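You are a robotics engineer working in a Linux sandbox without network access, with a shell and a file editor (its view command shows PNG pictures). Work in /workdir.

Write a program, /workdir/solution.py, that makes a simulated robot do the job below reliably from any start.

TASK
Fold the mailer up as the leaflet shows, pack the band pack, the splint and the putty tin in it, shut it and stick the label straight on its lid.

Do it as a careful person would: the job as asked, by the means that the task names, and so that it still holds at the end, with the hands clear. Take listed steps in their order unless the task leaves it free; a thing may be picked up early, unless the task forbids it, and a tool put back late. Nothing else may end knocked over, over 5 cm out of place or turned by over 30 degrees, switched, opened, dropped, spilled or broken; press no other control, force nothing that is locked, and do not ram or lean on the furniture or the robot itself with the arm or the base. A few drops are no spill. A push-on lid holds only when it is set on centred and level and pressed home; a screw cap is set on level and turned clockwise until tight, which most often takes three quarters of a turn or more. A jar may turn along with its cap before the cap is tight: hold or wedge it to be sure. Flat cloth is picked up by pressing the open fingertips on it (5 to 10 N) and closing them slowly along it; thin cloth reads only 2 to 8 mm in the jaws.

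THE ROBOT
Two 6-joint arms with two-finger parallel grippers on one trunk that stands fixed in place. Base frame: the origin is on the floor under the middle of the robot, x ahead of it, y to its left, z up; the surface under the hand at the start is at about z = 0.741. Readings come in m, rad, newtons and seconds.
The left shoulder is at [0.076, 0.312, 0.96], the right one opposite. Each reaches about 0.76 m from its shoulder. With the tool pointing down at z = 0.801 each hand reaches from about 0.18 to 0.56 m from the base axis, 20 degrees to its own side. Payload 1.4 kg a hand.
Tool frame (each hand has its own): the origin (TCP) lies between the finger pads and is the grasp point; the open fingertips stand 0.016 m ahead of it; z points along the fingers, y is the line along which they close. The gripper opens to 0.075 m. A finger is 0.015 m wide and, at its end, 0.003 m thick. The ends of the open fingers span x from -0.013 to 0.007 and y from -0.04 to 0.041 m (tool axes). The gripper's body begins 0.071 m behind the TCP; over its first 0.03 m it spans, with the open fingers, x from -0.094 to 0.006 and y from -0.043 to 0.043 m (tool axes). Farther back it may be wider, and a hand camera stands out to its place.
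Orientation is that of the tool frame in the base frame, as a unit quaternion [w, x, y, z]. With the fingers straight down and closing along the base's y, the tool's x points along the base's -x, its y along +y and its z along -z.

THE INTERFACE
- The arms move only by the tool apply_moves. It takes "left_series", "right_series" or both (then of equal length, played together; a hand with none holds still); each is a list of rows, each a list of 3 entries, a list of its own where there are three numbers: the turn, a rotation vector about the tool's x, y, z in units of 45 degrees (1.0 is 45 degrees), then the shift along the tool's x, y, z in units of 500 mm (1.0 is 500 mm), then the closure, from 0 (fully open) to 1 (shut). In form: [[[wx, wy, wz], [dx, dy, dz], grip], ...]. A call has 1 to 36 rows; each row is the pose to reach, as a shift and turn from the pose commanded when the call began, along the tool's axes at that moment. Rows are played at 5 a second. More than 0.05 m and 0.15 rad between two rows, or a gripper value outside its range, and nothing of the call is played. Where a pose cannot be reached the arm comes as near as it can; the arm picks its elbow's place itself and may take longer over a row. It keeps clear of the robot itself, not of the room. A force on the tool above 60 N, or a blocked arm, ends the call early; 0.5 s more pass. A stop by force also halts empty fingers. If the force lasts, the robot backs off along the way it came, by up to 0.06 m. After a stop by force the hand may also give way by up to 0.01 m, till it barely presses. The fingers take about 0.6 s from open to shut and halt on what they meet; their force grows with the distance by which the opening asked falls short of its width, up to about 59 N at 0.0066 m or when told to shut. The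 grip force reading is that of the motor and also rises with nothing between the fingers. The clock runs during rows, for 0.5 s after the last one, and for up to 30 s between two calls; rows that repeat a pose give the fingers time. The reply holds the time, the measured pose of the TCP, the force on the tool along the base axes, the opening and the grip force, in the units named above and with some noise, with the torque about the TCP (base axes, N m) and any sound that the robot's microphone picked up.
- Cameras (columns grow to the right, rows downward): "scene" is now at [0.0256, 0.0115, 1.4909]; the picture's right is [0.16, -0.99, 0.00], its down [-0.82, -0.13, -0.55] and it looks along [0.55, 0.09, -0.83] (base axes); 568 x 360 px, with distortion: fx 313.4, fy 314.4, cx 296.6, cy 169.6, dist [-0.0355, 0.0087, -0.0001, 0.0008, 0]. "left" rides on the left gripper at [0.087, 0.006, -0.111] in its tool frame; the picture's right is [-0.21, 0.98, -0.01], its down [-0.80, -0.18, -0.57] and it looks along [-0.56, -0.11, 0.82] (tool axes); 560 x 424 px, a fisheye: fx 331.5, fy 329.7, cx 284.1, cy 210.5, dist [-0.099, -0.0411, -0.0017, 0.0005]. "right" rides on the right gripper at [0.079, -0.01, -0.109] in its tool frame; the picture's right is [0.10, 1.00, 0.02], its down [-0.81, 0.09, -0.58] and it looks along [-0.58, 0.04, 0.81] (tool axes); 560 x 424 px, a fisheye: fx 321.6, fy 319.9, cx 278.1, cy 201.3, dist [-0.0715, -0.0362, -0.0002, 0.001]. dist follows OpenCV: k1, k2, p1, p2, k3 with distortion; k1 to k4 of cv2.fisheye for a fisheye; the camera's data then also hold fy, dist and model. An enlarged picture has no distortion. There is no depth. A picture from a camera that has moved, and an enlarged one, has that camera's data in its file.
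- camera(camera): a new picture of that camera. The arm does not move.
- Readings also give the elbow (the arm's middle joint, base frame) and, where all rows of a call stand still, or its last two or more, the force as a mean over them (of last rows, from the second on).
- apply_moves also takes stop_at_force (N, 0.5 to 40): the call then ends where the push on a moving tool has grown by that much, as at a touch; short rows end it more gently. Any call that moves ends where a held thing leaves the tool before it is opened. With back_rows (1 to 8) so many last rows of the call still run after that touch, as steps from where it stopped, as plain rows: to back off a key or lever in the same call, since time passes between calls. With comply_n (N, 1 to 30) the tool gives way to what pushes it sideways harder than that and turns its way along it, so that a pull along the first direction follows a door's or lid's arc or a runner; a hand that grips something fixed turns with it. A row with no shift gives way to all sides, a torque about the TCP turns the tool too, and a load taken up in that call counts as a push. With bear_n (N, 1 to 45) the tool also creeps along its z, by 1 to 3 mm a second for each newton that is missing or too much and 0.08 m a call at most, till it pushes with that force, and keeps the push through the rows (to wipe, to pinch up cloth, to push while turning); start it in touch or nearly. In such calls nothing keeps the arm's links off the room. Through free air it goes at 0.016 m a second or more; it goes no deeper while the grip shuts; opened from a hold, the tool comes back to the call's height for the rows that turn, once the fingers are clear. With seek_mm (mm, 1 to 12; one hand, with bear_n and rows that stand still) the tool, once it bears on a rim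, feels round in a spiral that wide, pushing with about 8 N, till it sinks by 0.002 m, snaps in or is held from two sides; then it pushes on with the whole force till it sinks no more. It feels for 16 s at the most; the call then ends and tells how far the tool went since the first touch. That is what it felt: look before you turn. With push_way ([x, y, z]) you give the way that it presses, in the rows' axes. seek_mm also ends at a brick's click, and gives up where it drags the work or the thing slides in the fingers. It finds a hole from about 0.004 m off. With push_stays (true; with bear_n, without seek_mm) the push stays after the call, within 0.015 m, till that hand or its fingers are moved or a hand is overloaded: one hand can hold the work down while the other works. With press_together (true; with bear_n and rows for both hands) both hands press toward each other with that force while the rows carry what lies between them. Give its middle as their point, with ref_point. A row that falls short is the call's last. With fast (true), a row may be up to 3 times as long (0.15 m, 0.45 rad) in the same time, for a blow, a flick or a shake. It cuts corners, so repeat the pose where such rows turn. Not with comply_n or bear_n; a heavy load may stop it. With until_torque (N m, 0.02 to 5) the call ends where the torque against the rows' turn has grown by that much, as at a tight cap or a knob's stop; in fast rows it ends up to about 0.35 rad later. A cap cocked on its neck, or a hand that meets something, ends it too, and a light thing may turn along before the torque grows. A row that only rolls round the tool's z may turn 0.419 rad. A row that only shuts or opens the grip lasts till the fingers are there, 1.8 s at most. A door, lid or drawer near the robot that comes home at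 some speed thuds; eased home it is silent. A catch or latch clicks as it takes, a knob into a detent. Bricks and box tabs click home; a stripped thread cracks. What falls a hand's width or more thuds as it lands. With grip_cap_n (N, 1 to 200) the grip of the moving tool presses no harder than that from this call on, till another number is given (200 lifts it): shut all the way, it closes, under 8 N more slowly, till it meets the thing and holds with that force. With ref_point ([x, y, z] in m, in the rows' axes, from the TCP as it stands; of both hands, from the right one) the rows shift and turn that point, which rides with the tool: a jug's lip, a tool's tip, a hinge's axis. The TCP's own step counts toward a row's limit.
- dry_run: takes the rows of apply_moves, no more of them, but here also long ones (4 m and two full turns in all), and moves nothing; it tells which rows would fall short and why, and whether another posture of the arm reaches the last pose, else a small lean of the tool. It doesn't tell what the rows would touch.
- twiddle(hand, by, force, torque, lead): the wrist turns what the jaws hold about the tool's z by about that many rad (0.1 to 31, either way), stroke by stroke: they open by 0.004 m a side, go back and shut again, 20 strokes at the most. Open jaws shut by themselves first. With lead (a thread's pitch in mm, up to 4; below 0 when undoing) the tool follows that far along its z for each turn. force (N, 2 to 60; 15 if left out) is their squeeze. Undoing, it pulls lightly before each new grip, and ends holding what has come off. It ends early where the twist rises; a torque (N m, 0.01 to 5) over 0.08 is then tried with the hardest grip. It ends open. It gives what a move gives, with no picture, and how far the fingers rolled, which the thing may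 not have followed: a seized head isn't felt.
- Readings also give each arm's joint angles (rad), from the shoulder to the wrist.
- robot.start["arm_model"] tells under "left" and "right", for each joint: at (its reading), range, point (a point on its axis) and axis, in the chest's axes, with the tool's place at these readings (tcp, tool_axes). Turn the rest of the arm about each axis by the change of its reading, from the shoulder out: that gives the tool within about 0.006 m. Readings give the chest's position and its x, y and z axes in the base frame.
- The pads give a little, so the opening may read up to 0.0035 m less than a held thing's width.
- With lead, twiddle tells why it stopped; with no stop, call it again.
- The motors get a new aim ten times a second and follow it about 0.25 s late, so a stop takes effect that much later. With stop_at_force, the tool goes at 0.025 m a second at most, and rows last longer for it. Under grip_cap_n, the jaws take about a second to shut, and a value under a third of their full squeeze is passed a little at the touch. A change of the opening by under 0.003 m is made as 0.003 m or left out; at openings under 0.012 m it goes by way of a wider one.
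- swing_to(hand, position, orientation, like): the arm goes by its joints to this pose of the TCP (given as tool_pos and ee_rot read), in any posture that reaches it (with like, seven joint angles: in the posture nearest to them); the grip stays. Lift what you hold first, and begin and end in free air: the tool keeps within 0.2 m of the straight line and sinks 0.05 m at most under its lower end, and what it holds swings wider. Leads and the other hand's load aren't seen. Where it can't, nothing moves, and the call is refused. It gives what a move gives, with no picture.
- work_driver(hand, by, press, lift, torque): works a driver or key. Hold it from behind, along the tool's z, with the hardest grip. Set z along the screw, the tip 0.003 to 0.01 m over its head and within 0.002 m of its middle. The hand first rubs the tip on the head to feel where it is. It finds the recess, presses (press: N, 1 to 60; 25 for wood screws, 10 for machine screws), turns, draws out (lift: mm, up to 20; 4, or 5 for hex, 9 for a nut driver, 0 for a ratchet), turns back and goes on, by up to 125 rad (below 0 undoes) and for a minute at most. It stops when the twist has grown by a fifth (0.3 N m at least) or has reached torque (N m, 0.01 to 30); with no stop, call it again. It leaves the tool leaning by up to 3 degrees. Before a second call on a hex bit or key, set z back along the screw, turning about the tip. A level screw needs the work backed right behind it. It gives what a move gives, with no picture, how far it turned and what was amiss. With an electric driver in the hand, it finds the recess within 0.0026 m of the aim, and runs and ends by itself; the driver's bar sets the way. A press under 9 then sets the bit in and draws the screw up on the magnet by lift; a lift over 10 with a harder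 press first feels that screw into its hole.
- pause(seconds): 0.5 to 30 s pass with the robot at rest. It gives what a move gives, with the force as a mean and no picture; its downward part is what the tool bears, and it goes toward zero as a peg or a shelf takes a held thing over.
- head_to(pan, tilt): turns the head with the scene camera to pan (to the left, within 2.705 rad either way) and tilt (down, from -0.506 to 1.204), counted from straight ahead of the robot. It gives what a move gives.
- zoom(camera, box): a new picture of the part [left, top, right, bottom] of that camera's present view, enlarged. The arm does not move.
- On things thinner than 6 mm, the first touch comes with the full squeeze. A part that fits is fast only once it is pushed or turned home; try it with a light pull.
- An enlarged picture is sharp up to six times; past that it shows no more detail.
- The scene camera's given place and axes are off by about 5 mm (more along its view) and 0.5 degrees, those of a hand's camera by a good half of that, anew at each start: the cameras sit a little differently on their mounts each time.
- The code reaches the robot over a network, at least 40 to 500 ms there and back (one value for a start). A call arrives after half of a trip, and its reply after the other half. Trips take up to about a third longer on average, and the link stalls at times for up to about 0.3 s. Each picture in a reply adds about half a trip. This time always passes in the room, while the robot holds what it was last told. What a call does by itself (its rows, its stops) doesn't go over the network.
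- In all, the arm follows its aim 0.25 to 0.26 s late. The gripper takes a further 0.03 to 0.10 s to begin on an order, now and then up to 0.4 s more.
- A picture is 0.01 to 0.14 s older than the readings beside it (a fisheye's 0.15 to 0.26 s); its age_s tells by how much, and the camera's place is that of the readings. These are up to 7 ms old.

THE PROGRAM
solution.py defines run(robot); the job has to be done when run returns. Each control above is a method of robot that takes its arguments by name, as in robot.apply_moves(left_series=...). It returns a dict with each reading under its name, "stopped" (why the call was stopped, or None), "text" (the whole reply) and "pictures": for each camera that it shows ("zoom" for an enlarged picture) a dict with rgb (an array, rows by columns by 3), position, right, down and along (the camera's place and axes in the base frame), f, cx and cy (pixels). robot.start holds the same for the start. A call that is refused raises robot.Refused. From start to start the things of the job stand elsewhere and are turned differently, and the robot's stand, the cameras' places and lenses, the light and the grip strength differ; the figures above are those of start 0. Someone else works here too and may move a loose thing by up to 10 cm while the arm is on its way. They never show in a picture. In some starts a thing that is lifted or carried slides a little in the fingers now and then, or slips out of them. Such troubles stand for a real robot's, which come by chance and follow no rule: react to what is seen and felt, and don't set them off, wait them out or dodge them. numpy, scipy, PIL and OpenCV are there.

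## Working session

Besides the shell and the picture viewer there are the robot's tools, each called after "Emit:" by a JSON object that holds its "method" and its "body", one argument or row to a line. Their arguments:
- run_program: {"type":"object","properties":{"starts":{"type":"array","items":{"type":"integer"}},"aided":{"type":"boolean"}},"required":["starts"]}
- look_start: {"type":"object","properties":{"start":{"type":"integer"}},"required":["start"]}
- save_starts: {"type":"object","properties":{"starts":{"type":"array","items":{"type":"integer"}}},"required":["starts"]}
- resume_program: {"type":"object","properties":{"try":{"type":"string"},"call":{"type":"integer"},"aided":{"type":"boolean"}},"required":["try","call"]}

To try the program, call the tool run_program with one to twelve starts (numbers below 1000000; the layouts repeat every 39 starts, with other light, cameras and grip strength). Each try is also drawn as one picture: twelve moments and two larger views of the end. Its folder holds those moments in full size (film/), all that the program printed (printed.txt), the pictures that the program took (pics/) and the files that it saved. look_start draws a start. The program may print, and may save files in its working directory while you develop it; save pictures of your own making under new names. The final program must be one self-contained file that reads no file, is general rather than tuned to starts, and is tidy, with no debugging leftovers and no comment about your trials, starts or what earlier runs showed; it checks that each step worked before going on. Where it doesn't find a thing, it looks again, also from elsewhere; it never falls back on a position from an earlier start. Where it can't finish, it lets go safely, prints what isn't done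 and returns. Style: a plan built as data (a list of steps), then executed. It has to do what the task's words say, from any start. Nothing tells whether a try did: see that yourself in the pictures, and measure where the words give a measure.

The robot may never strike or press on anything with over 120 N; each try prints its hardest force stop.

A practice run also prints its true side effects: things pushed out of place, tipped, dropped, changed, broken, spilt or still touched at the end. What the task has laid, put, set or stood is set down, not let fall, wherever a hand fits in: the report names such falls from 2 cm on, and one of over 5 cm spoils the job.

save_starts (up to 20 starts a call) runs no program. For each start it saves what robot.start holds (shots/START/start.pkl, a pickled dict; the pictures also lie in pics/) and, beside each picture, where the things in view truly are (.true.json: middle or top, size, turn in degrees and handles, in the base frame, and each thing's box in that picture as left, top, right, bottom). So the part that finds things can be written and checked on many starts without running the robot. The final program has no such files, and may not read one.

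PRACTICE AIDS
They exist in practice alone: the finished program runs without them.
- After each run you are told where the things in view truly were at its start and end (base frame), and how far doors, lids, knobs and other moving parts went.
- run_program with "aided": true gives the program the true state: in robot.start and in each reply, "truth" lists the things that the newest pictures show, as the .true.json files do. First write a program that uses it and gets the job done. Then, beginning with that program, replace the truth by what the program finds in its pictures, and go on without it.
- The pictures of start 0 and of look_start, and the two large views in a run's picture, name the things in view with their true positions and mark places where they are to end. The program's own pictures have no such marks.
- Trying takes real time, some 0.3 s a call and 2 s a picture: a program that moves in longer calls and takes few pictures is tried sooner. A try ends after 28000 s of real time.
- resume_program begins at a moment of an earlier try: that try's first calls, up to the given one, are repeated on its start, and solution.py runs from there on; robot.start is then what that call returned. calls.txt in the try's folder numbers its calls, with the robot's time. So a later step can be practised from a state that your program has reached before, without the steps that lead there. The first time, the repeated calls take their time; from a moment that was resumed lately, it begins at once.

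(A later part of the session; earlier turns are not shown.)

```bash
cd /workdir && cat src/survey.py src/look.py
```

```text
# ---------------------------------------------------------------- seeing the other things

@dataclass
class Item:
    place: np.ndarray  # under its middle, x along its long side
    size: np.ndarray


# About how large the things are (mm); the range of their print's hue (degrees, see hues) and its least strength.
ITEMS = {"band pack": ((81, 48, 18.5), (105, 143, 0.5)), "splint": ((71, 42, 18), (30, 78, 0.68)),
         "putty tin": ((52, 52, 19), (-25, 42, 0.6))}
TIN = "putty tin"
LABEL = np.array([110, 92, 0]) * MM
FEEDER = np.array([124, 148, 75]) * MM
FEEDER_FOOT = pose(None, (0, 0.025, -FEEDER[2]))

CELL = 4 * MM
GRID = np.stack(np.meshgrid(np.arange(0, 1.1, CELL), np.arange(-0.8, 0.8, CELL), [0], indexing="ij"), -1)[:, :, 0]


def cells(points):
    index = np.clip(((points - GRID[0, 0])[..., :2] / CELL).round().astype(int), 0, np.array(GRID.shape[:2]) - 1)
    return index[..., 0], index[..., 1]


def distances(*clouds):
    """For each cell of the table, how far it is from the nearest of some points, seen from above."""
    free = np.ones(GRID.shape[:2], np.uint8)
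    for cloud in clouds:
        free[cells(cloud)] = 0
    return np.minimum(cv2.distanceTransform(free, cv2.DIST_L2, 5), 1000) * CELL


def box_points(T, size, step=0.02):
    """Points on the sides and top of a box that stands on the origin of T."""
    grid = np.stack(np.meshgrid(*[np.linspace(-0.5, 0.5, 2 + int(s / step)) for s in size]), -1).reshape(-1, 3)
    grid = grid[(np.abs(grid).max(1) == 0.5) & (grid[:, 2] > -0.5)]
    return apply(T, (grid + [0, 0, 0.5]) * size)


def rim_of(size, round_=False):
    """Points round a rectangle or an ellipse, and the outward direction at each."""
    corners = rot(np.outer(np.arange(24) * 15 * DEG, EZ)) @ EX if round_ else [(-1, -1, 0), (1, -1, 0), (1, 1, 0), (-1, 1, 0)]
    points, ways = along_outline(np.array(corners) / 2, 0.06)
    return points * size, np.cross(ways, EZ)


def hues(rgb):
    """Red over green, green over blue and brightness, as logarithms."""
    return np.log(rgb + 6) @ np.array([(1, 0, 1 / 3), (-1, 1, 1 / 3), (0, -1, 1 / 3)], np.float32)


def table_hue(view, height):
    seen = hues(sample(view.rgb, view.project(GRID[90:170, 90:310] + height * EZ))).reshape(-1, 3)
    return np.median(seen[(seen[:, 0] + seen[:, 1] > 0.1) & (seen[:, 2] > np.percentile(seen[:, 2], 30))], 0)


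def print_of(name, hue):
    """Where a picture has the colour of a thing's print."""
    (low, high, least), angle = ITEMS[name][1], np.arctan2(hue[..., 1], hue[..., 0]) / DEG
    return (angle > low) & (angle < high) & (np.hypot(hue[..., 0], hue[..., 1]) > least)


def near_edge(view, height, table, inland):
    """The table's near edge, as x at y = 0 and its slope, given a point that lies on the table."""
    ys, xs, slopes = np.linspace(-0.55, 0.55, 90), np.arange(0.14, 0.45, 0.003), np.arange(-0.3, 0.3, 0.01)
    scores = []
    for slope in slopes:
        off = hues(sample(view.rgb, view.project(np.stack(np.broadcast_arrays(xs[:, None] + slope * ys, ys, height), -1)))) - table
        before, beyond, farther = off[:-10], off[4:-6], off[10:]
        on_table = (np.linalg.norm(beyond / (0.14, 0.14, 0.8), axis=2) < 1) & (np.linalg.norm(beyond - farther, axis=2) < 0.12)
        possible = xs[2:-8] < max(0.23, inland @ (1, -slope, 0))
        scores.append(np.mean(on_table * np.minimum(np.linalg.norm(beyond - before, axis=2), 0.2), 1) * (0.1 + xs[2:-8]) * possible)
    k, j = np.unravel_index(np.argmax(scores), np.shape(scores))
    return xs[j + 2], slopes[k]


def standing_things(view, height, known):
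    """Points of the leaflet, which leans back from the near side of whatever else is on the far part of the table."""
    hidden = np.zeros(view.rgb.shape[:2], np.uint8)
    for cloud in known:
        outline = cv2.convexHull(view.project(np.vstack([cloud, cloud * (1, 1, 0) + height * EZ])).astype(np.int32))
        cv2.polylines(cv2.fillConvexPoly(hidden, outline, 1), [outline], True, 1, 9)
    off = hues(view.rgb) - table_hue(view, height)
    lines = cv2.morphologyEx(off[..., 2].astype(np.float32), cv2.MORPH_GRADIENT, np.ones((3, 3))) > 0.17
    strange = ((np.hypot(off[..., 0], off[..., 1]) > 0.15) | (off[..., 2] > 0.45) | lines) & (hidden == 0)
    mask = sample(closed(strange, 11).astype(np.uint8), view.project(GRID + height * EZ))
    mask = cv2.morphologyEx(mask * (GRID[..., 0] > 0.5) * (np.abs(GRID[..., 1]) < 0.55), cv2.MORPH_OPEN, np.ones((7, 7)))
    mask = np.any([part for part in blobs(mask, 1200) if part[-40:].any()] or [0 * mask], 0)
    columns = np.flatnonzero(mask.any(0))[::4]
    feet = GRID[minimum_filter1d(mask.argmax(0)[columns], 5), columns]
    return (feet[feet[:, 0] < 0.88, None] + height * EZ + np.outer(np.arange(0.01, 0.33, 0.03), (0.33, 0, 1))).reshape(-1, 3)


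def best_rectangle(view, gain, middle, reach, size, yaws, cell=2 * MM):
    """The level rectangle near a point that covers most gain, and its mean gain."""
    offsets = np.arange(-reach, reach + cell / 2, cell)
    points = middle + np.stack(np.meshgrid(offsets, offsets, [0], indexing="ij"), -1)[:, :, 0]
    pixels, half = view.project(points), int(0.55 * math.hypot(*size[:2]) / cell) + 3
    flat, patch = sample(gain, pixels) * view.inside(pixels), points[:2 * half + 1, :2 * half + 1] - points[half, half]
    found = []
    for yaw in np.array(yaws) * DEG:
        out = np.max(np.abs(patch @ rot(EZ * yaw))[..., :2] - size[:2] / 2, -1)
        inner, ring = out < 0, (out > cell) & (out < cell + 0.006)
        gains = cv2.filter2D(flat, -1, (inner / inner.sum() - 0.5 * ring / ring.sum()).astype(np.float32))
        found.append((gains.max(), level(*points.reshape(-1, 3)[gains.argmax()], yaw)))
    return max(found, key=lambda entry: entry[0])[::-1]


def spot_item(view, name, height):
    """About where a thing may lie. The tin is coloured all over; the cartons only have a stripe."""
    points = view.on_plane(np.moveaxis(np.indices(view.size), 0, -1).swapaxes(0, 1), height + 0.015)
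    near_by = (np.hypot(points[..., 0], points[..., 1]) < 0.95) & (points[..., 0] > 0.15) & (np.abs(points[..., 1]) < 0.65)
    for part in blobs(closed(print_of(name, hues(view.rgb)) & near_by, 5), 8):
        spot = points[part].mean(0)
        pixel = math.dist(spot, view.pose[:3, 3]) / view.focal[0]
        width = 2 * pixel * cv2.distanceTransform(binary_fill_holes(part).astype(np.uint8), cv2.DIST_L2, 5).max()
        if 1e-4 < part.sum() * pixel ** 2 < 5e-3 and (width > 0.034) == (name == TIN):
            yield spot


def fit_item(view, name, about_at, height, table):
    """A thing's place and size from a close view, on whichever face it lies; or None."""
    hue = hues(view.rgb)
    off, own = hue - table, print_of(name, hue)
    marked = np.hypot(np.hypot(off[..., 0], off[..., 1]) / 0.24, np.maximum(off[..., 2] - 0.08, 0) / 0.3)
    marked = np.minimum(marked, 1) * (greenness(view.rgb) < 0.12 * view.rgb[..., 0]) * (own | (off[..., 2] > -0.9))
    marked[np.any([print_of(other, hue) for other in ITEMS if other != name], 0) & ~own] = 0
    if name == TIN:
        marked = binary_fill_holes(own)
    marked = cv2.GaussianBlur(cv2.morphologyEx(marked.astype(np.float32), cv2.MORPH_CLOSE, np.ones((9, 9))), (0, 0), 1.2)
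    usual, found = np.array(ITEMS[name][0]) * MM, []
    for order, liking in (((0, 1, 2), 0.25), ((0, 2, 1), 0), ((1, 2, 0), -0.1))[:1 if name == TIN else 3]:
        size = usual[list(order)]
        top, gain = best_rectangle(view, marked + np.float32(0.3) * own, np.append(about_at[:2], height + 0.7 * size[2]),
                                   0.07, size, range(0, 180, 6))
        found.append((gain + liking, size, top))
    _, size, top = max(found, key=lambda entry: entry[0])
    round_ = size[0] == size[1]
    points, outward = rim_of(size, round_)
    turned_away = np.sum(outward * (apply(inverse(top), view.pose[:3, 3]) - points), 1) < 0
    points[:, 2] = size[2] * np.where(turned_away, 1, 0.6 * round_)
    x, agree = fit_outline(view, 40 * marked, lambda x: apply(level(x[0], x[1], height, x[2]), x[3] * np.array([points, points + MM * outward])),
                           np.array([*top[:2, 3], yaw_of(top), 1]), np.array([0.01, 0.01, 0.1, 0.05]), (14, 9, 6, 4))
    return Item(level(x[0], x[1], height, x[2]), x[3] * size) if agree.mean() > 0.35 else None


def whiteness(view, table):
    return np.clip((hues(cv2.dilate(view.rgb, np.ones((3, 3))))[..., 2] - table[2] + 0.6) / 1.0, 0, 1).astype(np.float32)


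def spot_label(view, height, table):
    """About where the white label lies on its dark feeder, or None."""
    gain = whiteness(view, table) + 0.6 * tealness(view.rgb)
    place, gain = best_rectangle(view, gain, np.array([0.55, 0, height + FEEDER[2]]), 0.55, LABEL + 0.006, range(-180, 0, 8), 5 * MM)
    return place if gain > 0.5 else None


def fit_label(view, guess):
    """The label's pose from a close view, or None."""
    points, outward = rim_of(LABEL)
    light = cv2.morphologyEx(view.rgb.min(-1), cv2.MORPH_CLOSE, np.ones((11, 11)))
    x, agree = fit_outline(view, light, lambda x: apply(level(*x), [points, points + MM * outward]),
                           np.array([*guess[:3, 3], yaw_of(guess)]), np.array([0.01, 0.01, 0.0003, 0.1]), (24, 14, 8, 4, 3))
    return level(*x) if agree.mean() > 0.55 else None


# ---------------------------------------------------------------- looking

HEAD_POSES = ((0.05, 1.0), (0.5, 0.9), (-0.45, 0.9))


class Eyes:
    """The head camera, with what is known of the error in its given pose."""

    def __init__(self, rig):
        self.rig, self.correction, self.head, self.whole = rig, np.eye(4), None, None

    def corrected(self, reply, camera):
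        view = View(reply["pictures"][camera])
        view.pose = view.given @ self.correction
        return view

    def turn(self, head):
        if head != self.head:
            self.head = head
            self.rig.note(self.rig.robot.head_to(pan=head[0], tilt=head[1]))
            self.rig.wait()
            self.overview()

    def overview(self):
        self.whole = self.corrected(self.rig.robot.camera(camera="scene"), "scene")
        return self.whole

    def close_up(self, point, half_width, half_height):
        """An enlarged view that shows so many metres round a point."""
        whole = self.whole
        half = np.minimum(whole.focal * (half_width, half_height) / apply(inverse(whole.pose), point)[2], whole.size / 2 - 1)
        middle = np.clip(whole.project(point), half, whole.size - half)
        box = [int(v) for v in (*(middle - half), *(middle + half))]
        return self.corrected(self.rig.robot.zoom(camera="scene", box=box), "zoom")

    def search(self, what, find):
        """Calls find() with the head turned this way and that till it gives something."""
        for head in HEAD_POSES:
            self.turn(head)
            with contextlib.suppress(Trouble):
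                if (found := find()) is not None:
                    return found
        raise Trouble(f"the {what} is not to be seen")


def find_blank(bench):
    """Finds the flat blank, and by its known shape the table's height and the head camera's tilt."""
    eyes = bench.eyes

    def find():
        eyes.correction = np.eye(4)
        fit = MailerFit(eyes.overview(), bench.mailer[2, 3])
        guess = fit.unpack(fit.locate(fit.state(bench.mailer, bench.angles), range(0, 360, 10)))[0]
        view = eyes.close_up(apply(guess, HUB), 0.33, 0.26)
        x, agree = fit_outline(view, greenness(view.rgb),
                               lambda x: apply(about(view.given[:3, 3], (-x[4], -x[5], 0)) @ level(*x[:4]), BLANK_OUTLINE),
                               np.array([*guess[:3, 3], yaw_of(guess), 0, 0]), np.array([0.02, 0.02, 0.015, 0.05, 0.01, 0.01]),
                               (14, 8, 5, 3, 2))
        return (x, view) if agree[apply(level(*x[:4]), BLANK_OUTLINE[0])[:, 0] > IN_SIGHT].mean() > 0.7 else None

    x, view = eyes.search("mailer", find)
    bench.mailer = level(*x[:4])
    eyes.correction = inverse(view.given) @ about(view.given[:3, 3], (x[4], x[5], 0)) @ view.given
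    eyes.whole.pose = eyes.whole.given @ eyes.correction
    bench.table_hue = table_hue(eyes.whole, x[2])
    bench.edge = near_edge(eyes.whole, x[2], bench.table_hue, x[:3])


def find_mailer(bench):
    """Measures the mailer's place and creases."""
    eyes, height = bench.eyes, bench.mailer[2, 3]
    middle, half = ((0, 0.025, 0.09), (0.25, 0.18)) if "right side" in bench.achieved else (HUB, (0.33, 0.26))
    guesses = [bench.seen] + [bench.angles] * (bench.angles != bench.seen)

    def find():
        mailer = bench.mailer
        for turns in ((-30, -15, 0, 15, 30), range(0, 360, 15)):
            fit = MailerFit(eyes.close_up(apply(mailer, middle), *half), height, bench.locked_creases())
            mailer, angles, cover = fit.track(mailer, guesses, turns)
            if angles["lid"] > LOWERED and "right side" in bench.achieved:
                angles["lid"] = lid_angle(fit.view, mailer)
                angles["tuck"] = 100 if angles["lid"] > 60 else 72
            if cover > 0.86:
                return mailer, angles
            whole = MailerFit(eyes.overview(), height)
            mailer = whole.unpack(whole.locate(whole.state(mailer, bench.seen), [0]))[0]
        return (mailer, angles) if cover > 0.75 else None

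    mailer, bench.seen = eyes.search("mailer", find)
    bench.shift(mailer)
    bench.angles = dict(bench.seen)


def item_near(bench, name, spot):
    """Measures a thing if it shows in a close view of a spot; else gives None."""
    height = bench.mailer[2, 3]
    for _ in range(2):
        view = bench.eyes.close_up(spot, 0.13, 0.1)
        spot = next(spot_item(view, name, height), None)
        if spot is None:
            break
        if view.inside(view.project(spot), 100):
            on_card = panel_at(apply(inverse(bench.mailer), spot)) == 0
            if item := fit_item(view, name, spot, height + CARD * on_card, bench.table_hue):
                bench.put(name, item)
            return item
    return None


def find_item(bench, name):
    eyes, height = bench.eyes, bench.mailer[2, 3]

    def spots():
        if name in bench.items:
            yield bench.items[name].place[:3, 3]
        yield from spot_item(eyes.overview(), name, height)
        for y in (0.33, -0.33):
            yield from spot_item(eyes.close_up(np.array([0.45, y, height]), 0.37, 0.3), name, height)

    eyes.search(name, lambda: next(filter(None, (item_near(bench, name, spot) for spot in spots())), None))


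def glance_at_items(bench):
    for name in loose_items(bench):
        with contextlib.suppress(Trouble):
            find_item(bench, name)


def hand_view(bench, hand):
    bench.rig.wait()
    arm, view = bench.arms[hand], View(bench.rig.robot.camera(camera=hand)["pictures"][hand])
    view.pose = arm.at @ arm.camera_mount()
    return view


def has_moved(bench, hand, name):
    """Whether the camera of a hand above a thing shows its print only somewhere else, which is then noted."""
    item = bench.items[name]
    offsets = [apply(inverse(item.place), spot) * (1, 1, 0) for spot in spot_item(hand_view(bench, hand), name, item.place[2, 3])]
    if not offsets or any(np.all(np.abs(offset) < item.size / 2 + 8 * MM) for offset in offsets):
        return False
    bench.put(name, replace(item, place=item.place @ pose(None, min(offsets, key=np.linalg.norm))))
    return True


def find_label(bench):
    def find():
        guess = spot_label(bench.eyes.overview(), bench.mailer[2, 3], bench.table_hue)
        return None if guess is None else fit_label(bench.eyes.close_up(guess[:3, 3], 0.12, 0.1), guess)

    bench.label = bench.eyes.search("label", find)
    bench.things["feeder"] = box_points(bench.label @ FEEDER_FOOT, FEEDER)
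    bench.things["glue"] = box_points(bench.label @ pose(None, (0, -0.04, -0.03)), np.array([0.15, 0.05, 0.045]))


def survey(bench, attempt):
    """Finds all that is on the table."""
    bench.step_back()
    find_blank(bench)
    find_label(bench)
    for name in ITEMS:
        find_item(bench, name)
    bench.eyes.turn(HEAD_POSES[0])
    bench.things["leaflet"] = standing_things(bench.eyes.whole, bench.mailer[2, 3],
                                              [*bench.things.values(), *(apply(bench.mailer, panel[3]) for panel in PANELS.values())])
    bench.achieved.add("survey")


def viewpoints(bench, hand, count):
    """Tool poses, as unlike as can be, from which a hand's camera sees the flat blank."""
    looks = TURNS @ bench.arms[hand].mount[:3, 2]
    turns, looks = TURNS[looks[:, 2] < -0.65], looks[looks[:, 2] < -0.65]
    T = pose(turns, apply(bench.mailer, HUB / 2) + 0.12 * looks / looks[:, 2:] + bench.random.normal(0, 0.025, looks.shape) * (1, 1, 0.5))
    q, reach = solve_arm(hand, T)
    usable = (reach > 0.12) & (T[:, 2, 2] < -0.45) & (bench.room(hand).clearance(T, 0) > 0.035)
    if usable.sum() < count:
        raise Trouble(f"the {hand} hand cannot get over the blank")
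    T, q = T[usable], q[usable]
    chosen = [np.argmin(np.linalg.norm(q - solve_arm(hand, PARKED[hand])[0], axis=1))]
    while len(chosen) < count:
        chosen.append(np.argmax(np.linalg.norm(q[:, None] - q[chosen], axis=2).min(1)))
    return T[chosen[:1] + sorted(chosen[1:], key=lambda k: q[k, 5])]


def camera_over_blank(view, mailer):
    """The true pose of a hand's camera that sees the flat blank, or None."""
    teal, red, outline = tealness(view.rgb), view.rgb[..., 0], apply(mailer, BLANK_OUTLINE)
    table = greenness(view.rgb) < -0.1 * red - 3
    if table.mean() < 0.02:
        return None
    fingers = cv2.erode(((teal < 0.3) & (red < 0.5 * np.median(red[table]))).astype(np.uint8), np.ones((5, 5)))
    hidden = np.where(cv2.dilate(fingers, np.ones((11, 11))) > 0, np.float32(np.nan), np.float32(0))
    flanks, teal = outline[0] + np.multiply.outer((-7, 7), outline[1] - outline[0]), teal + hidden
    turns = np.stack(np.meshgrid(*[np.linspace(-8, 8, 9) * DEG] * 3), -1).reshape(-1, 3)
    view.pose = max(view.pose @ pose(rot(turns)), key=lambda T: np.nansum(-np.diff(sample(teal, view.project(flanks, T)), axis=0)))
    place, agreeing = fit_camera(view, greenness(view.rgb) + hidden, outline, (0.04, 0.015), (24, 16, 10, 6, 4, 3))
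    return place if agreeing > 110 else None


def calibrate(bench, attempt, hand):
    """Learns how a hand's true pose differs from the read one, from its camera's views of the flat blank."""
    arm, mailer, seen = bench.arms[hand], bench.mailer, []

    def misses(x):
        q, cameras = (np.array(part) for part in zip(*seen))
        errors = Arm.USUAL + x * Arm.SPREAD
        off = inverse(cameras @ inverse(arm.camera_mount(errors))) @ arm.true_at(q, gravity_torques(hand, q), errors)
        return np.concatenate([off[:, :3, 3].ravel() / 0.0008, rotvec(off[:, :3, :3]).ravel() / 0.004, x])

    arm.errors = Arm.USUAL
    for T in viewpoints(bench, hand, 10):
        bench.travel(hand, T, 0)
        if (camera := camera_over_blank(hand_view(bench, hand), mailer)) is not None:
            seen.append((solve_arm(hand, arm.read)[0], camera))
            fit = least_squares(misses, np.zeros(len(Arm.USUAL)), loss="soft_l1", f_scale=2)
            arm.errors = Arm.USUAL + fit.x * Arm.SPREAD
    bench.step_back()
    find_mailer(bench)
    if len(seen) >= 7 and np.percentile(np.abs(fit.fun), 85) < 2.5 + attempt and gap(mailer, bench.mailer)[0] < 2 * MM:
        bench.achieved.add(f"{hand} hand")
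```

```bash
cd /workdir && cat src/shut.py src/label.py; ls runs/154_start327 runs/154_start327/pics | head -40; cat tools/pic.py
```

```text
# ---------------------------------------------------------------- shutting the lid

SHUT = {"lid": 90, "tuck": 92, "left wing": 92, "right wing": 92, "front": 90, "back": 90}
LID_TOP = np.array([0, 0, 65]) * MM


def flap_spot(hand, flap, radius):
    """A place of the flat blank (mm) on a flap of the lid, so far from its crease."""
    return (SIDE[hand] * 20, 244 + radius) if flap == "tuck" else (SIDE[hand] * (92.2 + radius), 186)


def flap_bending(hand, flap, angles, over, rest, press):
    """Stops that take a flap of the standing lid by its faces, bend it over and let it go where it should rest."""
    s, now = SIDE[hand], angles[flap]
    skews, (radius, clear) = np.arange(20, 71, 10), (24, 88) if flap == "tuck" else (20, 65)

    def stop(angle, opening=0, back=0):
        grasp = astride(flap, *flap_spot(hand, flap, radius), {**angles, flap: angle}, [angle], 270 - s * skews,
                        closure=closure_for(opening), force=(0, 0, 0 if opening else -press), speed=0.08)
        return replace(grasp, poses=grasp.poses @ pose(None, -back * MM * EZ), costs=np.tile((skews / 30 - 1.6) ** 2, 2))

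    return ([stop(now, 40, min(clear, 72)), stop(now, 40), stop(now)] + [stop(angle) for angle in np.linspace(now, over, 6)[1:]]
            + [stop((over + rest) / 2), stop(rest), stop(rest, 40), stop(rest, 40, 5), stop(rest, 40, clear)])


def flap_nipping(hand, flap, angles, over, rest, push):
    """Stops that roll a bent flap over with one finger and nip it against the lid."""
    lid, now = folded(angles)["lid"][:3, :3], angles[flap]
    inward, out = lid[:, 2], lid @ np.cross(EZ, PANELS[flap][2])

    def stop(angle, off=0):
        then = {**angles, flap: angle}
        place = folded(then)[flap]
        point = apply(place, np.array([*flap_spot(hand, flap, 38), 0]) * MM) / MM + off * out
        opening = 38 * math.sin(max(angle, 90) * DEG) + np.interp(angle, (110, 135, 170), (16, 7, 2))
        like = both(near(2, -out, 70), near(1, inward, np.interp(angle, (90, 150), (30, 17)), True))
        return touch(point, -place[:3, 2], like, inward, angles=then, closure=closure_for(opening), speed=0.04,
                     without=(flap, "lid"), force=-push * np.interp(angle, (now, now + 40, 130, 170), (0, 1, 0.8, 0)) * out)

    way = [stop(now, 22)] + [stop(angle) for angle in np.linspace(now, over, 7)]
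    return way + eased([stop(rest, 30)] + [stop(angle) for angle in np.linspace(rest, over - 3, 4)])


def work_flaps(bench, *strokes):
    strokes = [bench.begin(stroke) for stroke in strokes]
    for part, dwell in ((slice(2), 0.5), (slice(2, -5), 6), (slice(-5, -2), 0.5)):
        bench.play(*(stroke[part] for stroke in strokes))
        bench.rig.wait(dwell)
    bench.play(*(stroke[-2:] for stroke in strokes))
    for stroke in strokes:
        flap = stroke.stops[-1].without[0]
        bench.angles[flap] = stroke.stops[-1].angles[flap]


def bend_wings(bench, attempt):
    """Bends both wings at once: their twists on the box then cancel."""
    work_flaps(bench, *(bench.plan(hand, flap_bending(hand, f"{hand} wing", bench.angles, 90, 48, 2)) for hand in HANDS))


def work_flap(bench, stroke):
    clamp_front(bench, stroke)
    work_flaps(bench, stroke)


def bend_tuck(bench, attempt):
    work_flap(bench, bench.plan_either(lambda hand: flap_bending(hand, "tuck", bench.angles, 86, 45, 3)))


def fold_tuck(bench, attempt):
    work_flap(bench, bench.plan_either(lambda hand: flap_nipping(hand, "tuck", bench.angles, 140, 75, 5)))


def fold_wing(bench, attempt, hand):
    work_flap(bench, bench.plan(hand, flap_nipping(hand, f"{hand} wing", bench.angles, 156, 95, 3.2)))


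def lid_lowering(hand, angles):
    """Stops that roll the tuck over with one finger, nip it toward the lid and lower both till it is behind the front wall.

    That finger then swings up and out over the wall, while the other stays on the lid and presses it home.
    """
    def stop(lid, tuck, push=(0, 0), wider=0, upright=0, high=0):
        then, lean = {**angles, "lid": lid, "tuck": tuck}, max(lid - 24, -12)
        places, across = folded(then), rot(EX * lean * DEG) @ EY
        opening = (3 + 32 * math.sin(max(tuck, 90) * DEG)) / math.cos((lid - lean) * DEG)
        point = apply(places["tuck"], np.array([*flap_spot(hand, "tuck", 32), 0]) * MM) / MM + high * EZ
        panel, finger, point = ("lid", EY, point + opening * across) if upright else ("tuck", -EY, point)
        turns, costs = leaning(-EY, lean - upright, (0,))
        return touch(point, -places[panel][:3, 2], lambda _: costs, finger, turns, angles=then, speed=0.05,
                     closure=closure_for(opening + wider), force=places["lid"][:3, :3] @ (0, -push[0], push[1]),
                     without=LID_PANELS + ("front",))

    lid, tuck = angles["lid"], angles["tuck"]
    gives = np.clip(0.8 * (90 - tuck), 8, 22)  # how far the lid tips under the finger
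    rolling = zip(lid + gives * np.array([0, 0.65, 0.9, 1]), np.linspace(tuck, 116, 4), (12, 9, 6, 0))
    return ([stop(lid, tuck, wider=16, high=35)] + [stop(a, b, (min(4, (b - tuck) / 9), 0), wider) for a, b, wider in rolling]
            + [stop(angle, 142, (np.interp(angle, (20, 45, 70), (3, 1.2, 0.6)), min(2.2, (angle - lid) / 17)))
               for angle in np.linspace(min(lid + gives + 6, 62), 72, 5)]
            + [stop(73, 136, (0.6, 2.5), 15, 24), stop(76, 128, (0.6, 3), 29, 45), stop(83, 128, (0.4, 4), 29, 52),
               stop(90, 128, (0, 5), 29, 59), stop(90, 128, (0, 12), 29, 59), stop(90, 128, (0, 0), 29, 59),
               stop(60, 128, (0, 0), 37, 29, 70)])


def lid_pressing(angles):
    """Stops that press the lid down by its fold with the shut fingertips."""
    def stop(angle, press=0.0, off=0):
        return on_panel("lid", -25, 228, {**angles, "lid": angle}, off, like=near(2, (0.2, 0.15, -1), 30),
                        force=-press * EZ, without=("lid", "tuck"), speed=0.05)

    now = min(angles["lid"], 84)
    return ([stop(now, off=35), stop(now)] + [stop(angle, 2.5) for angle in np.linspace(now, 90, 4)[1:]]
            + [stop(90, 11), stop(90), stop(90, off=95)])


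def shut_lid(bench, attempt):
    plan_labelling(bench)  # once the lid is down, the box cannot be moved
    stroke = bench.plan("left", lid_lowering("left", bench.angles))
    bench.play(bench.begin(stroke)[:4])
    bench.settle(stroke[:5], 3)
    if bench.short_of(stroke[:5])[2] < -8 * MM:
        bench.play(stroke[3::-1])
        raise Trouble("the tuck flap has not come between the fingers")
    bench.play(stroke[5:10])
    bench.play(stroke[10:-2], extra=bench.settle(stroke[:10], 2))
    bench.rig.wait(6)
    bench.play(stroke[-2:])
    bench.angles.update(lid=90, tuck=100)


def press_lid(bench, attempt):
    stroke = bench.plan("left", lid_pressing(bench.angles))
    bench.play(bench.begin(stroke)[:-2])
    bench.rig.wait(5 + 5 * attempt)
    bench.play(stroke[-2:])


# ---------------------------------------------------------------- the label
# Its frame: origin in its middle, x along its long side, y from the edge that overhangs the feeder to the far one.

LABEL_SEAT = pose(None, LID_TOP + 18 * MM * EX)  # as the leaflet shows it


def corner_grasp(frame, point, slope, roll=0, opening=0, back=0, **more):
    """A stop with the fingers on both faces of the label's near right corner, which is at a point (mm) of a frame.

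    Where the wrist needs it, the tool is a little steeper and less rolled.
    """
    skews = np.arange(-52, 69, 8)
    flat = np.array([axes(z, s * np.cross(EZ, z)) for s in (1, -1) for z in rot(np.outer(skews, EZ) * DEG) @ EY])
    easings = np.array([(steeper, less * roll) for steeper in (0, 7, 14) for less in (0, 0.5, 1)])
    turns = np.vstack([rot(-EX * (slope + steeper) * DEG) @ rot(EY * (roll - less) * DEG) @ flat for steeper, less in easings])
    poses = frame @ pose(turns, np.array(point) * MM - turns @ TIP) @ pose(None, -back * MM * EZ)
    costs = np.add.outer(np.sum((easings / 12) ** 2, 1), np.tile((skews / 30) ** 2, 2)).ravel()
    return Stop(poses, costs, SHUT, closure=closure_for(opening), without=("feeder", "glue", "lid"),
                grasps=np.resize(np.arange(len(flat)), len(turns)), **more)


def label_peeling(frame):
    """Stops that take the label's overhanging corner and peel it off the feeder, its outer edge first."""
    return ([corner_grasp(frame, (42, -34, 0), 6, 0, *jaws) for jaws in ((30, 45), (30, 0), (0, 0))]
            + [corner_grasp(frame, (42, -33, high), 20, roll, force=pull * EZ, speed=0.02)
               for high, roll, pull in ((6, 0, 2.5), (8, -6, 4), (10, -12, 4))]
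            + [corner_grasp(frame, (42, -30, high), 20, roll) for high, roll in ((60, -8), (100, 0))])


def label_laying():
    """Stops that lay the hanging label on the lid, its far edge first, and draw the fingers out from under it."""
    aim = LABEL_SEAT @ level(-6 * MM, -2.5 * MM, 0, 2 * DEG)  # held by a corner, it sags toward that side
    return [corner_grasp(aim, *station, speed=0.03, swing=90) for station in (
        ((42, -11, 85), 32, 16), ((42, -11, 57), 32, 16), ((42, -23, 42), 32, 10), ((42, -29, 27), 32, 5),
        ((42, -32, 11), 32, 0), ((42, -28, 17), 32, 0, 14), ((62, -48, 29), 32, 0, 14))]


def label_pressing():
    """Stops that press the label on, spot by spot, with the shut fingertips."""
    spots = [(x, y) for row, y in enumerate((28, 0, -26)) for x in (-34, 0, 32)[::1 if row % 2 else -1]]
    return [touch(LABEL_SEAT[:3, 3] / MM + (x, y, high), EZ, near(2, (-0.3, 0.2, -1), 35), force=-press * EZ,
                  angles=SHUT, without=("lid",)) for x, y in spots for high, press in ((16, 0), (1, 0), (0, 7), (0, 7), (16, 0))]


def plan_labelling(bench):
    peeling = label_peeling(inverse(bench.mailer) @ bench.label)
    stroke = bench.plan("right", peeling + label_laying())
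    return stroke[:len(peeling)], stroke[len(peeling):], bench.plan("right", label_pressing())


def is_labelled(bench):
    """Whether the label lies straight on the lid, all of it."""
    find_mailer(bench)
    top = apply(bench.mailer, LID_TOP)
    view = bench.eyes.close_up(top, 0.15, 0.1)
    yaws = yaw_of(bench.mailer) / DEG + np.arange(-30, 31, 3)
    label = fit_label(view, best_rectangle(view, whiteness(view, bench.table_hue), top, 0.1, LABEL, yaws)[0])
    if label is None:
        return False
    label = inverse(bench.mailer) @ label
    return abs(yaw_of(label)) < 8 * DEG and np.all(np.abs(apply(label, rim_of(LABEL)[0]))[:, :2] < (0.093, 0.063))


def stick_label(bench, attempt):
    """The left hand keeps the lid down, which the glue would else draw open."""
    if attempt and is_labelled(bench):
        bench.achieved.add("label")
        return
    feeder = bench.label
    find_label(bench)
    if gap(feeder, bench.label)[0] > 0.11:
        bench.label = feeder
        raise Trouble("the label is no longer on its feeder")
    peeling, laying, pressing = plan_labelling(bench)
    bench.play(bench.begin(peeling)[:1])
    bench.home_in("right", peeling.poses[1])
    bench.rig.grip("right", 1)
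    bench.play(peeling[3:])
    bench.hold([(-70, y) for y in (-20, 0)], laying, pressing, press=6, height=66)
    bench.play(laying[:1])
    bench.home_in("right", laying.poses[0])
    bench.play(laying[1:-2])
    bench.rig.wait(2)
    bench.play(laying[-2:-1])
    bench.play(laying[-1:])
    bench.play(bench.begin(pressing))
    bench.step_back()
    if is_labelled(bench):
        bench.achieved.add("label")
runs/154_start327:
calls.txt
film
film.png
log.txt
pics
printed.txt
snaps.pkl
solution.py

runs/154_start327/pics:
000_left.json
000_left.png
000_right.json
000_right.png
000_scene.json
000_scene.png
006_scene.json
006_scene.png
007_scene.json
007_scene.png
008_zoom.json
008_zoom.png
009_scene.json
009_scene.png
010_zoom.json
010_zoom.png
011_scene.json
011_scene.png
012_zoom.json
012_zoom.png
013_scene.json
013_scene.png
014_zoom.json
014_zoom.png
015_zoom.json
015_zoom.png
018_scene.json
018_scene.png
019_scene.json
"""python3 tools/pic.py RUN:CALL[,CALL] ... [cols=3 scale=.8 crop=l,t,r,b] -> tmp/m.png ; last zoom at or before the call"""
import sys,glob,cv2,numpy as np
def zoomfile(run,call):
    d='/workdir/runs/'+run;C=[int(l.split()[0]) for l in open(d+'/calls.txt') if l.split()[-1]=='zoom'];F=sorted(glob.glob(d+'/pics/*zoom.png'),key=lambda f:int(f.split('/')[-1].split('_')[0]))
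    C=C[len(C)-len(F):];return F[max(k for k,c in enumerate(C) if c<=call)]
if __name__=='__main__':
    o=dict(cols='3',scale='.8',crop='');o.update(a.split('=') for a in sys.argv[1:] if '=' in a);ims=[]
    for a in sys.argv[1:]:
        if ':' in a:
            r,cs=a.split(':')
            for c in cs.split(','):
                im=cv2.imread(zoomfile(r,int(c)));im=cv2.resize(im,(568,360))
                if o['crop']: l,t,R,b=map(int,o['crop'].split(','));im=im[t:b,l:R]
                im=cv2.resize(im,None,fx=float(o['scale']),fy=float(o['scale']),interpolation=cv2.INTER_AREA);cv2.putText(im,r.split('start')[1]+'#'+c,(3,12),0,.4,(0,255,255));ims.append(im)
    c=min(int(o['cols']),len(ims));ims+=[ims[0]*0]*(-len(ims)%c);cv2.imwrite('/workdir/tmp/m.png',np.vstack([np.hstack(ims[i:i+c]) for i in range(0,len(ims),c)]))
```

```bash
cd /workdir && python3 -c "
import cv2,numpy as np
d='runs/154_start327/pics/'
ims=[cv2.resize(cv2.imread(d+f),(568,400)) for f in ('013_scene.png','014_zoom.png')]
cv2.imwrite('tmp/m.png',np.hstack(ims))"; cat p.sh; cat tools/fsn.py | head -60; head -30 runs/154_start327/log.txt | cut -c1-250
```

```text
cd /workdir; (echo "import sys;sys.path[:0]=['tools','.']"; echo "from fsn import *"; echo "S.log=lambda *a:0"; cat) > tmp/t.py; python3 tmp/t.py
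import sys;sys.path.insert(0,'tools')
from top import *
from solution import *
from builtins import print
def fsnap(st,what,k=0):
    L=[l for l in open(f'/workdir/tmp/f{st}/log.txt') if l.startswith('STEP')];i=[j for j,l in enumerate(L) if what in l][k]
    s=pickle.load(open(f'/workdir/tmp/f{st}/snaps.pkl','rb'))[i];b=bench(st);vars(b).update(s['bench']);b.items={n:Item(**i) for n,i in b.items.items()};return b
if __name__=='__main__':
  S.log=lambda *a:'why z' in str(a[0]) and print(*a)
  for st,what,act in ((13,'stand the back',raise_back),(23,'stand the back',raise_back),(36,'stand the back',raise_back),(12,'tuck',fold_tuck)):
    b=fsnap(st,what,-1 if st==12 else 0);print(st,pstr(b.mailer))
    try: act(b,0)
    except Trouble as e: print(e)
def rsnap(run,what,k=0):
    L=[l for l in open(f'/workdir/runs/{run}/log.txt') if l.startswith('STEP')];i=[j for j,l in enumerate(L) if what in l][k]
    s=pickle.load(open(f'/workdir/runs/{run}/snaps.pkl','rb'))[i];b=bench(int(run.split('start')[1])%39);vars(b).update(s['bench']);b.items={n:Item(**i) for n,i in b.items.items()}
    for h,a in b.arms.items(): a.errors,a.mount=s['arms'][h]
    return b
STEP [0s #0] find the things (0) cpu 1
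  BLANK [324 11 733] -93 err[1 -3] 0.3 dz-0.9 edge 0.194 0.00
  LABEL [555 -285 809] -55 err[2 -1] 0.3 dz-0.4
  ITEM band pack [312 -445 733] 135 err[3 -2] 0.7 size[80 47 18] [79 47 19] tilt 0 in [457 9 0] -133
  ITEM splint NOT FOUND
PRINT Could not find the things: the splint is not to be seen @survey>find_item>search.
STEP [16s #26] find the things (1) cpu 1
  BLANK [324 11 733] -93 err[1 -3] 0.3 dz-0.9 edge 0.191 0.00
  LABEL [555 -285 809] -55 err[2 -1] 0.3 dz-0.5
  ITEM splint NOT FOUND
PRINT Could not find the things: the splint is not to be seen @survey>find_item>search.
STEP [27s #49] find the things (2) cpu 2
  BLANK [324 12 733] -93 err[1 -2] 0.3 dz-1.1 edge 0.191 0.00
  LABEL [555 -284 808] -55 err[2 -0] 0.3 dz-0.6
  ITEM splint NOT FOUND
PRINT Could not find the things: the splint is not to be seen @survey>find_item>search.
STEP [38s #72] find the things (3) cpu 3
  BLANK [324 12 733] -93 err[1 -2] 0.3 dz-0.9 edge 0.194 0.00
  LABEL [555 -284 809] -55 err[2 -0] 0.3 dz-0.5
  ITEM splint NOT FOUND
PRINT Could not find the things: the splint is not to be seen @survey>find_item>search.
STEP [50s #95] find the things (4) cpu 4
  BLANK [324 12 733] -93 err[1 -2] 0.3 dz-0.9 edge 0.191 0.00
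  LABEL [555 -284 809] -55 err[2 -0] 0.3 dz-0.4
  ITEM splint NOT FOUND
PRINT Could not find the things: the splint is not to be seen @survey>find_item>search.
END [61s #118] real 86 cpu 5
PRINT Not done: find the things; gauge the left hand; gauge the right hand; prise up an ear; raise the ear as a handle; crease the front wall; lift the front wall; lift the lid; stand the back wall up; stand the front wall up; turn in the left back e
```

View /workdir/tmp/m.png

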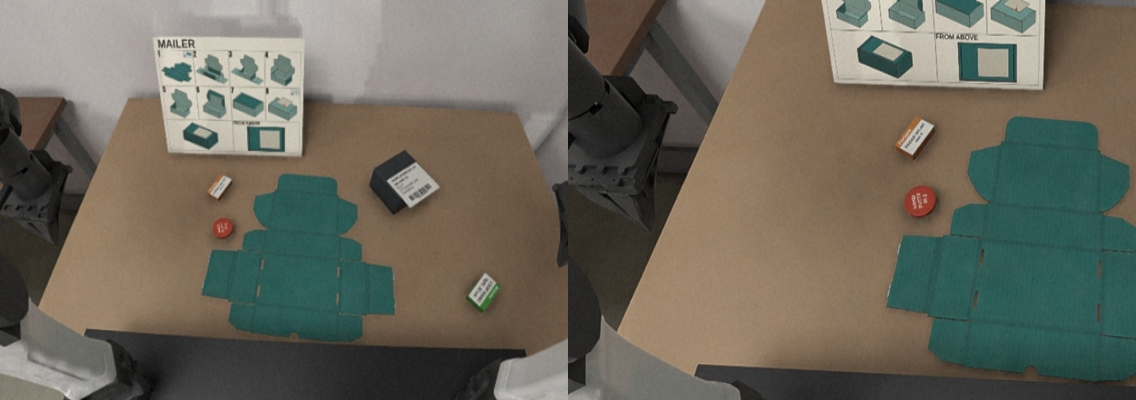

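```bash
cd /workdir && cat tools/top.py | head -50; sed -n 1,70p src/sight.py; ls shots | wc -l; ls shots | tr '\n' ' '
```

```text
"""top views of layouts with the first planned way; python3 tools/top.py 20 23 ..."""
import sys,os,pickle,numpy as np,cv2
sys.path.insert(0,'/workdir/tools');import fake;from fake import S
fake.EDGES,fake.LEAF=pickle.load(open('/workdir/tools/edges.pkl','rb'))
def bench(st):
    f=fake.Fake(st);fake.stub(f,st);b=S.Bench(S.Rig(f));S.survey(b,0);return b
def draw(b,frames=(),txt=''):
    im=np.full((330,520,3),255,np.uint8);px=lambda p:np.stack([260-p[...,1]*380,330-p[...,0]*380],-1).astype(np.int32)
    ys=np.array([-.7,.7]);cv2.polylines(im,[px(np.c_[b.edge[0]+b.edge[1]*ys,ys])],0,(0,90,160),1)
    for n,c in b.things.items():
        for p in px(c): cv2.circle(im,tuple(map(int,p)),1,{'feeder':(90,90,90),'leaflet':(200,120,0)}.get(n,(0,0,220)),-1)
    for T,col in [(T,(200,200,200)) for T in frames[1:-1]]+[(b.mailer,(0,150,0))]+[(T,(200,0,200)) for T in frames[-1:]]:
        for n,P in S.PANELS.items(): cv2.polylines(im,[px(S.apply(T@S.folded(b.angles)[n],P[3]))],1,col,1)
    for h in S.HANDS: cv2.circle(im,tuple(map(int,px(S.ARM_BASE[h]))),4,0,-1)
    cv2.putText(im,txt,(3,14),0,.5,0);return im
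def sheet(ims,c=3):
    ims=ims+[ims[0]*0]*(-len(ims)%c);cv2.imwrite('/workdir/tmp/top.png',np.vstack([np.hstack(ims[i:i+c]) for i in range(0,len(ims),c)]))
if __name__=='__main__':
    ims=[]
    for st in map(int,sys.argv[1:]):
        b=bench(st)
        try: fr=S.way_to(b,S.best_place(b,S.FLAT,S.prise_front,.7))
        except S.Trouble: fr=b.mailer[None]
        ims.append(draw(b,fr,f'{st} {S.pstr(b.mailer)} -> {S.pstr(fr[-1])}'))
    sheet(ims)
def snap(run,call):
    s=[s for s in pickle.load(open(f'/workdir/runs/{run}/snaps.pkl','rb')) if s['call']>=call][0];b=S.Bench(S.Rig(fake.Fake(int(run.split('start')[1])%39)))
    vars(b).update(s['bench']);b.items={n:S.Item(**i) for n,i in b.items.items()};b.eyes.correction=s['correction']
    for h,a in b.arms.items(): a.read=a.told=a.sent=b.rig.robot.T[h]=S.PARKED[h];a.closure=1
    return b


# ---------------------------------------------------------------- outlines in pictures

def greenness(rgb):
    return np.minimum(rgb[..., 1], rgb[..., 2]) - rgb[..., 0]


def tealness(rgb):
    """From 0 to 1: how much a colour is like the card's."""
    return np.clip((greenness(rgb) / (rgb[..., 0] + 6) - 0.06) / 0.34, 0, 1)


def blobs(mask, least=20):
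    """The connected parts of a mask, largest first."""
    _, labels, stats, _ = cv2.connectedComponentsWithStats(mask.astype(np.uint8))
    areas = stats[1:, cv2.CC_STAT_AREA]
    return [labels == k + 1 for k in np.argsort(-areas)[:8] if areas[k] >= least]


def closed(mask, size):
    return cv2.morphologyEx(mask.astype(np.uint8), cv2.MORPH_CLOSE, cv2.getStructuringElement(cv2.MORPH_ELLIPSE, (size, size))) > 0


def fit_outline(view, contrast, outline, start, spread, reaches, weigh=None):
    """Adjusts parameters till an outline lies where a contrast picture steps down.

    outline(parameters) gives points on it and points a little outside it; weigh(parameters) how much each counts.
    Gives the parameters and, for each point, whether it lies on such a step.
    """
    x = np.zeros(len(start))
    for reach in reaches:
        pixels, beyond = view.project(outline(start + x * spread))
        across = unit(beyond - pixels)
        steps = np.arange(-reach - 1, reach + 1.1, 0.5)
        profile = sample(contrast, pixels[:, None] + across[:, None] * steps[:, None])
        drops, steps = np.nan_to_num(profile[:, :-2] - profile[:, 2:]), steps[1:-1]
        peaks = np.argmax(drops * np.exp(-(steps / reach) ** 2), axis=1)
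        shares = np.maximum(drops, 1e-3) ** 2 * (np.abs(steps - steps[peaks, None]) < 1.6)
        offsets = shares @ steps / shares.sum(1)
        found = (drops[np.arange(len(peaks)), peaks] > 2.5) & view.inside(pixels)
        weights = found * (weigh(start + x * spread) if weigh else 1.0)
        slopes = np.column_stack([np.sum((view.project(outline(start + (x + 1e-3 * d) * spread)[0]) - pixels) * across, 1)
                                  for d in np.eye(len(x))]) / 1e-3
        change = np.zeros(len(x))
        for scale in reach * np.array([0.5, 0.3, 0.2, 0.2]):
            misses = offsets - slopes @ change
            pull = slopes.T * weights / (scale ** 2 + misses ** 2)
            change = np.linalg.solve(pull @ slopes + np.eye(len(x)), pull @ offsets - x)
        x += change
    return start + x * spread, found & (np.abs(misses) < 1.6)


def fit_camera(view, contrast, points, spread, reaches):
    """The pose from which a view shows an outline of known place; with the count of points that agree."""
    def moved(x):
        return view.pose @ pose(rot(x[:3]), x[3:])

    x, agree = fit_outline(view, contrast, lambda x: apply(view.pose @ inverse(moved(x)), points), np.zeros(6),
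                           np.repeat(spread, 3), reaches)
    return moved(x), int(agree.sum())


# ---------------------------------------------------------------- seeing the mailer

IN_SIGHT = 0.2  # the robot's chest hides what is nearer than this
PLAN_OF_BLANK = np.full((500, 640), -1, np.int32)
for number, panel in enumerate(PANELS.values()):
    cv2.fillPoly(PLAN_OF_BLANK, [np.round(panel[3][:, 1::-1] / MM + (320, 250)).astype(np.int32)], number)

40
0 1 10 11 12 13 14 15 16 17 18 19 2 20 21 22 23 24 25 26 27 28 29 3 30 31 32 33 34 35 36 37 38 39 4 5 6 7 8 9 
```

```bash
cd /workdir && sh p.sh <<E
import cv2,json,glob
for f in ('013_scene','014_zoom'):
    rgb=cv2.imread('runs/154_start327/pics/'+f+'.png')[...,::-1].astype(np.float32)
    h=hues(rgb);ang=np.degrees(np.arctan2(h[...,1],h[...,0]));st=np.hypot(h[...,0],h[...,1])
    H,W=st.shape
    c={'013_scene':(219,187),'014_zoom':(915-568,138)}[f];cx,cy=int(c[0]*W/568),int(c[1]*H/400)
    r=25 if 'zoom' in f else 14
    s=st[cy-r:cy+r,cx-r:cx+r];a=ang[cy-r:cy+r,cx-r:cx+r];k=np.argsort(-s.ravel())[:120:12]
    print(f,rgb.shape,np.round(s.ravel()[k],2),np.round(a.ravel()[k]),'table',np.median(s).round(2),np.median(a).round())
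    m=print_of('splint',h);print([ (int(p.sum()),np.argwhere(p).mean(0).round().tolist()) for p in blobs(closed(m,5),8)])
E
```

```text
[ WARN:0@0.634] global loadsave.cpp:275 findDecoder imread_('runs/154_start327/pics/013_scene.png'): can't open/read file: check file path/integrity
Traceback (most recent call last):
  File "/workdir/tmp/t.py", line 6, in <module>
    rgb=cv2.imread('runs/154_start327/pics/'+f+'.png')[...,::-1].astype(np.float32)
        ~~~~~~~~~~~~~~~~~~~~~~~~~~~~~~~~~~~~~~~~~~~~~~^^^^^^^^^^
TypeError: 'NoneType' object is not subscriptable
```

Emit:
{"method": "save_starts", "body": {
  "starts": [1000,1001,1002,1003,1004,1005,1006,1007,1008,1009,1010,1011,1012,1013,1014,1015,1016,1017,1018,1019]
}}

```text
shots/1000: start.pkl, pics/000_scene.true.json, pics/000_right.true.json, pics/000_left.true.json
shots/1001: start.pkl, pics/000_scene.true.json, pics/000_right.true.json, pics/000_left.true.json
shots/1002: start.pkl, pics/000_scene.true.json, pics/000_right.true.json, pics/000_left.true.json
shots/1003: start.pkl, pics/000_scene.true.json, pics/000_right.true.json, pics/000_left.true.json
shots/1004: start.pkl, pics/000_scene.true.json, pics/000_right.true.json, pics/000_left.true.json
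shots/1005: start.pkl, pics/000_scene.true.json, pics/000_right.true.json, pics/000_left.true.json
shots/1006: start.pkl, pics/000_scene.true.json, pics/000_right.true.json, pics/000_left.true.json
shots/1007: start.pkl, pics/000_scene.true.json, pics/000_right.true.json, pics/000_left.true.json
shots/1008: start.pkl, pics/000_scene.true.json, pics/000_right.true.json, pics/000_left.true.json
shots/1009: start.pkl, pics/000_scene.true.json, pics/000_right.true.json, pics/000_left.true.json
shots/1010: start.pkl, pics/000_scene.true.json, pics/000_right.true.json, pics/000_left.true.json
shots/1011: start.pkl, pics/000_scene.true.json, pics/000_right.true.json, pics/000_left.true.json
shots/1012: start.pkl, pics/000_scene.true.json, pics/000_right.true.json, pics/000_left.true.json
shots/1013: start.pkl, pics/000_scene.true.json, pics/000_right.true.json, pics/000_left.true.json
shots/1014: start.pkl, pics/000_scene.true.json, pics/000_right.true.json, pics/000_left.true.json
shots/1015: start.pkl, pics/000_scene.true.json, pics/000_right.true.json, pics/000_left.true.json
shots/1016: start.pkl, pics/000_scene.true.json, pics/000_right.true.json, pics/000_left.true.json
shots/1017: start.pkl, pics/000_scene.true.json, pics/000_right.true.json, pics/000_left.true.json
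shots/1018: start.pkl, pics/000_scene.true.json, pics/000_right.true.json, pics/000_left.true.json
shots/1019: start.pkl, pics/000_scene.true.json, pics/000_right.true.json, pics/000_left.true.json
```

```bash
cd /workdir && sh p.sh <<E
import cv2,json,glob
for f in ('013_scene','014_zoom'):
    rgb=cv2.imread('/workdir/runs/154_start327/pics/'+f+'.png')[...,::-1].astype(np.float32)
    h=hues(rgb);ang=np.degrees(np.arctan2(h[...,1],h[...,0]));st=np.hypot(h[...,0],h[...,1])
    H,W=st.shape
    c={'013_scene':(219,187),'014_zoom':(915-568,138)}[f];cx,cy=int(c[0]*W/568),int(c[1]*H/400)
    r=25 if 'zoom' in f else 14
    s=st[cy-r:cy+r,cx-r:cx+r];a=ang[cy-r:cy+r,cx-r:cx+r];k=np.argsort(-s.ravel())[:120:12]
    print(f,rgb.shape,np.round(s.ravel()[k],2),np.round(a.ravel()[k]),'table',np.median(s).round(2),np.median(a).round())
    m=print_of('splint',h);print([ (int(p.sum()),np.argwhere(p).mean(0).round().tolist()) for p in blobs(closed(m,5),8)])
E
cat shots/1000/pics/000_scene.true.json | head -c 1200; ls tools; ls runs | wc -l
```

```text
013_scene (360, 568, 3) [1 1 1 1 1 0 0 0 0 0] [51 49 50 51 46 48 48 49 51 50] table 0.3 49.0
[]
014_zoom (357, 568, 3) [1 1 1 1 1 1 1 1 1 1] [53 47 53 48 55 52 50 51 52 47] table 0.29 48.0
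[(44, [132.0, 352.0]), (16, [110.0, 346.0]), (14, [134.0, 332.0])]
{"time_s": 0.0, "things": [{"name": "mailer", "centre": [0.447, 0.078, 0.742], "size": [0.206, 0.123, 0.003], "yaw": -120.0, "tilt": 0, "foot_top_z": [0.74, 0.743], "box": [265, 206, 335, 268]}, {"name": "band pack", "centre": [0.415, 0.291, 0.749], "size": [0.081, 0.048, 0.018], "yaw": 13.0, "tilt": 0, "foot_top_z": [0.74, 0.758], "box": [226, 217, 244, 241]}, {"name": "mailer inside", "top": [0.451, 0.076, 0.743], "size": [0.162, 0.096], "yaw": -120.0}, {"name": "splint", "centre": [0.636, 0.293, 0.748], "size": [0.066, 0.04, 0.017], "yaw": -41.0, "tilt": 0, "foot_top_z": [0.74, 0.757], "box": [245, 172, 265, 188]}, {"name": "putty tin", "centre": [0.621, -0.255, 0.749], "size": [0.051, 0.051, 0.018], "yaw": 63.0, "tilt": 0, "foot_top_z": [0.74, 0.758], "box": [392, 202, 408, 216]}, {"name": "label", "centre": [0.739, -0.16, 0.815], "size": [0.11, 0.092, 0.0], "yaw": -96.0, "tilt": 0, "foot_top_z": [0.814, 0.816], "box": [361, 157, 394, 182]}, {"name": "mailer left front ear", "centre": [0.43, 0.234, 0.742], "handles": [[0.445, 0.251, 0.742]], "moves": "turns", "axis": [0.87, -0.49, 0.0], "pivot": [0.415, 0.211, 0.742], "now": -0.0, "shut_open": [90.0, 0.0], "box": [244, 219, 264bads.py
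cal1.py
cal2.py
cal3.py
cal4.py
diag.py
dry.py
dryan.py
dryan2.py
dryan3.py
dryan4.py
ed.py
edges.pkl
eye.py
fake.py
feas.py
fmap.py
fsn.py
geo.py
kin0.py
lag.py
lay.py
layouts.py
lidv.py
looks.py
mont.py
peeks.py
pic.py
rect0.py
res.py
sil.py
stubs.py
sum.py
surv.py
top.py
top2.py
trk.py
v1.py
ways.py
249
```

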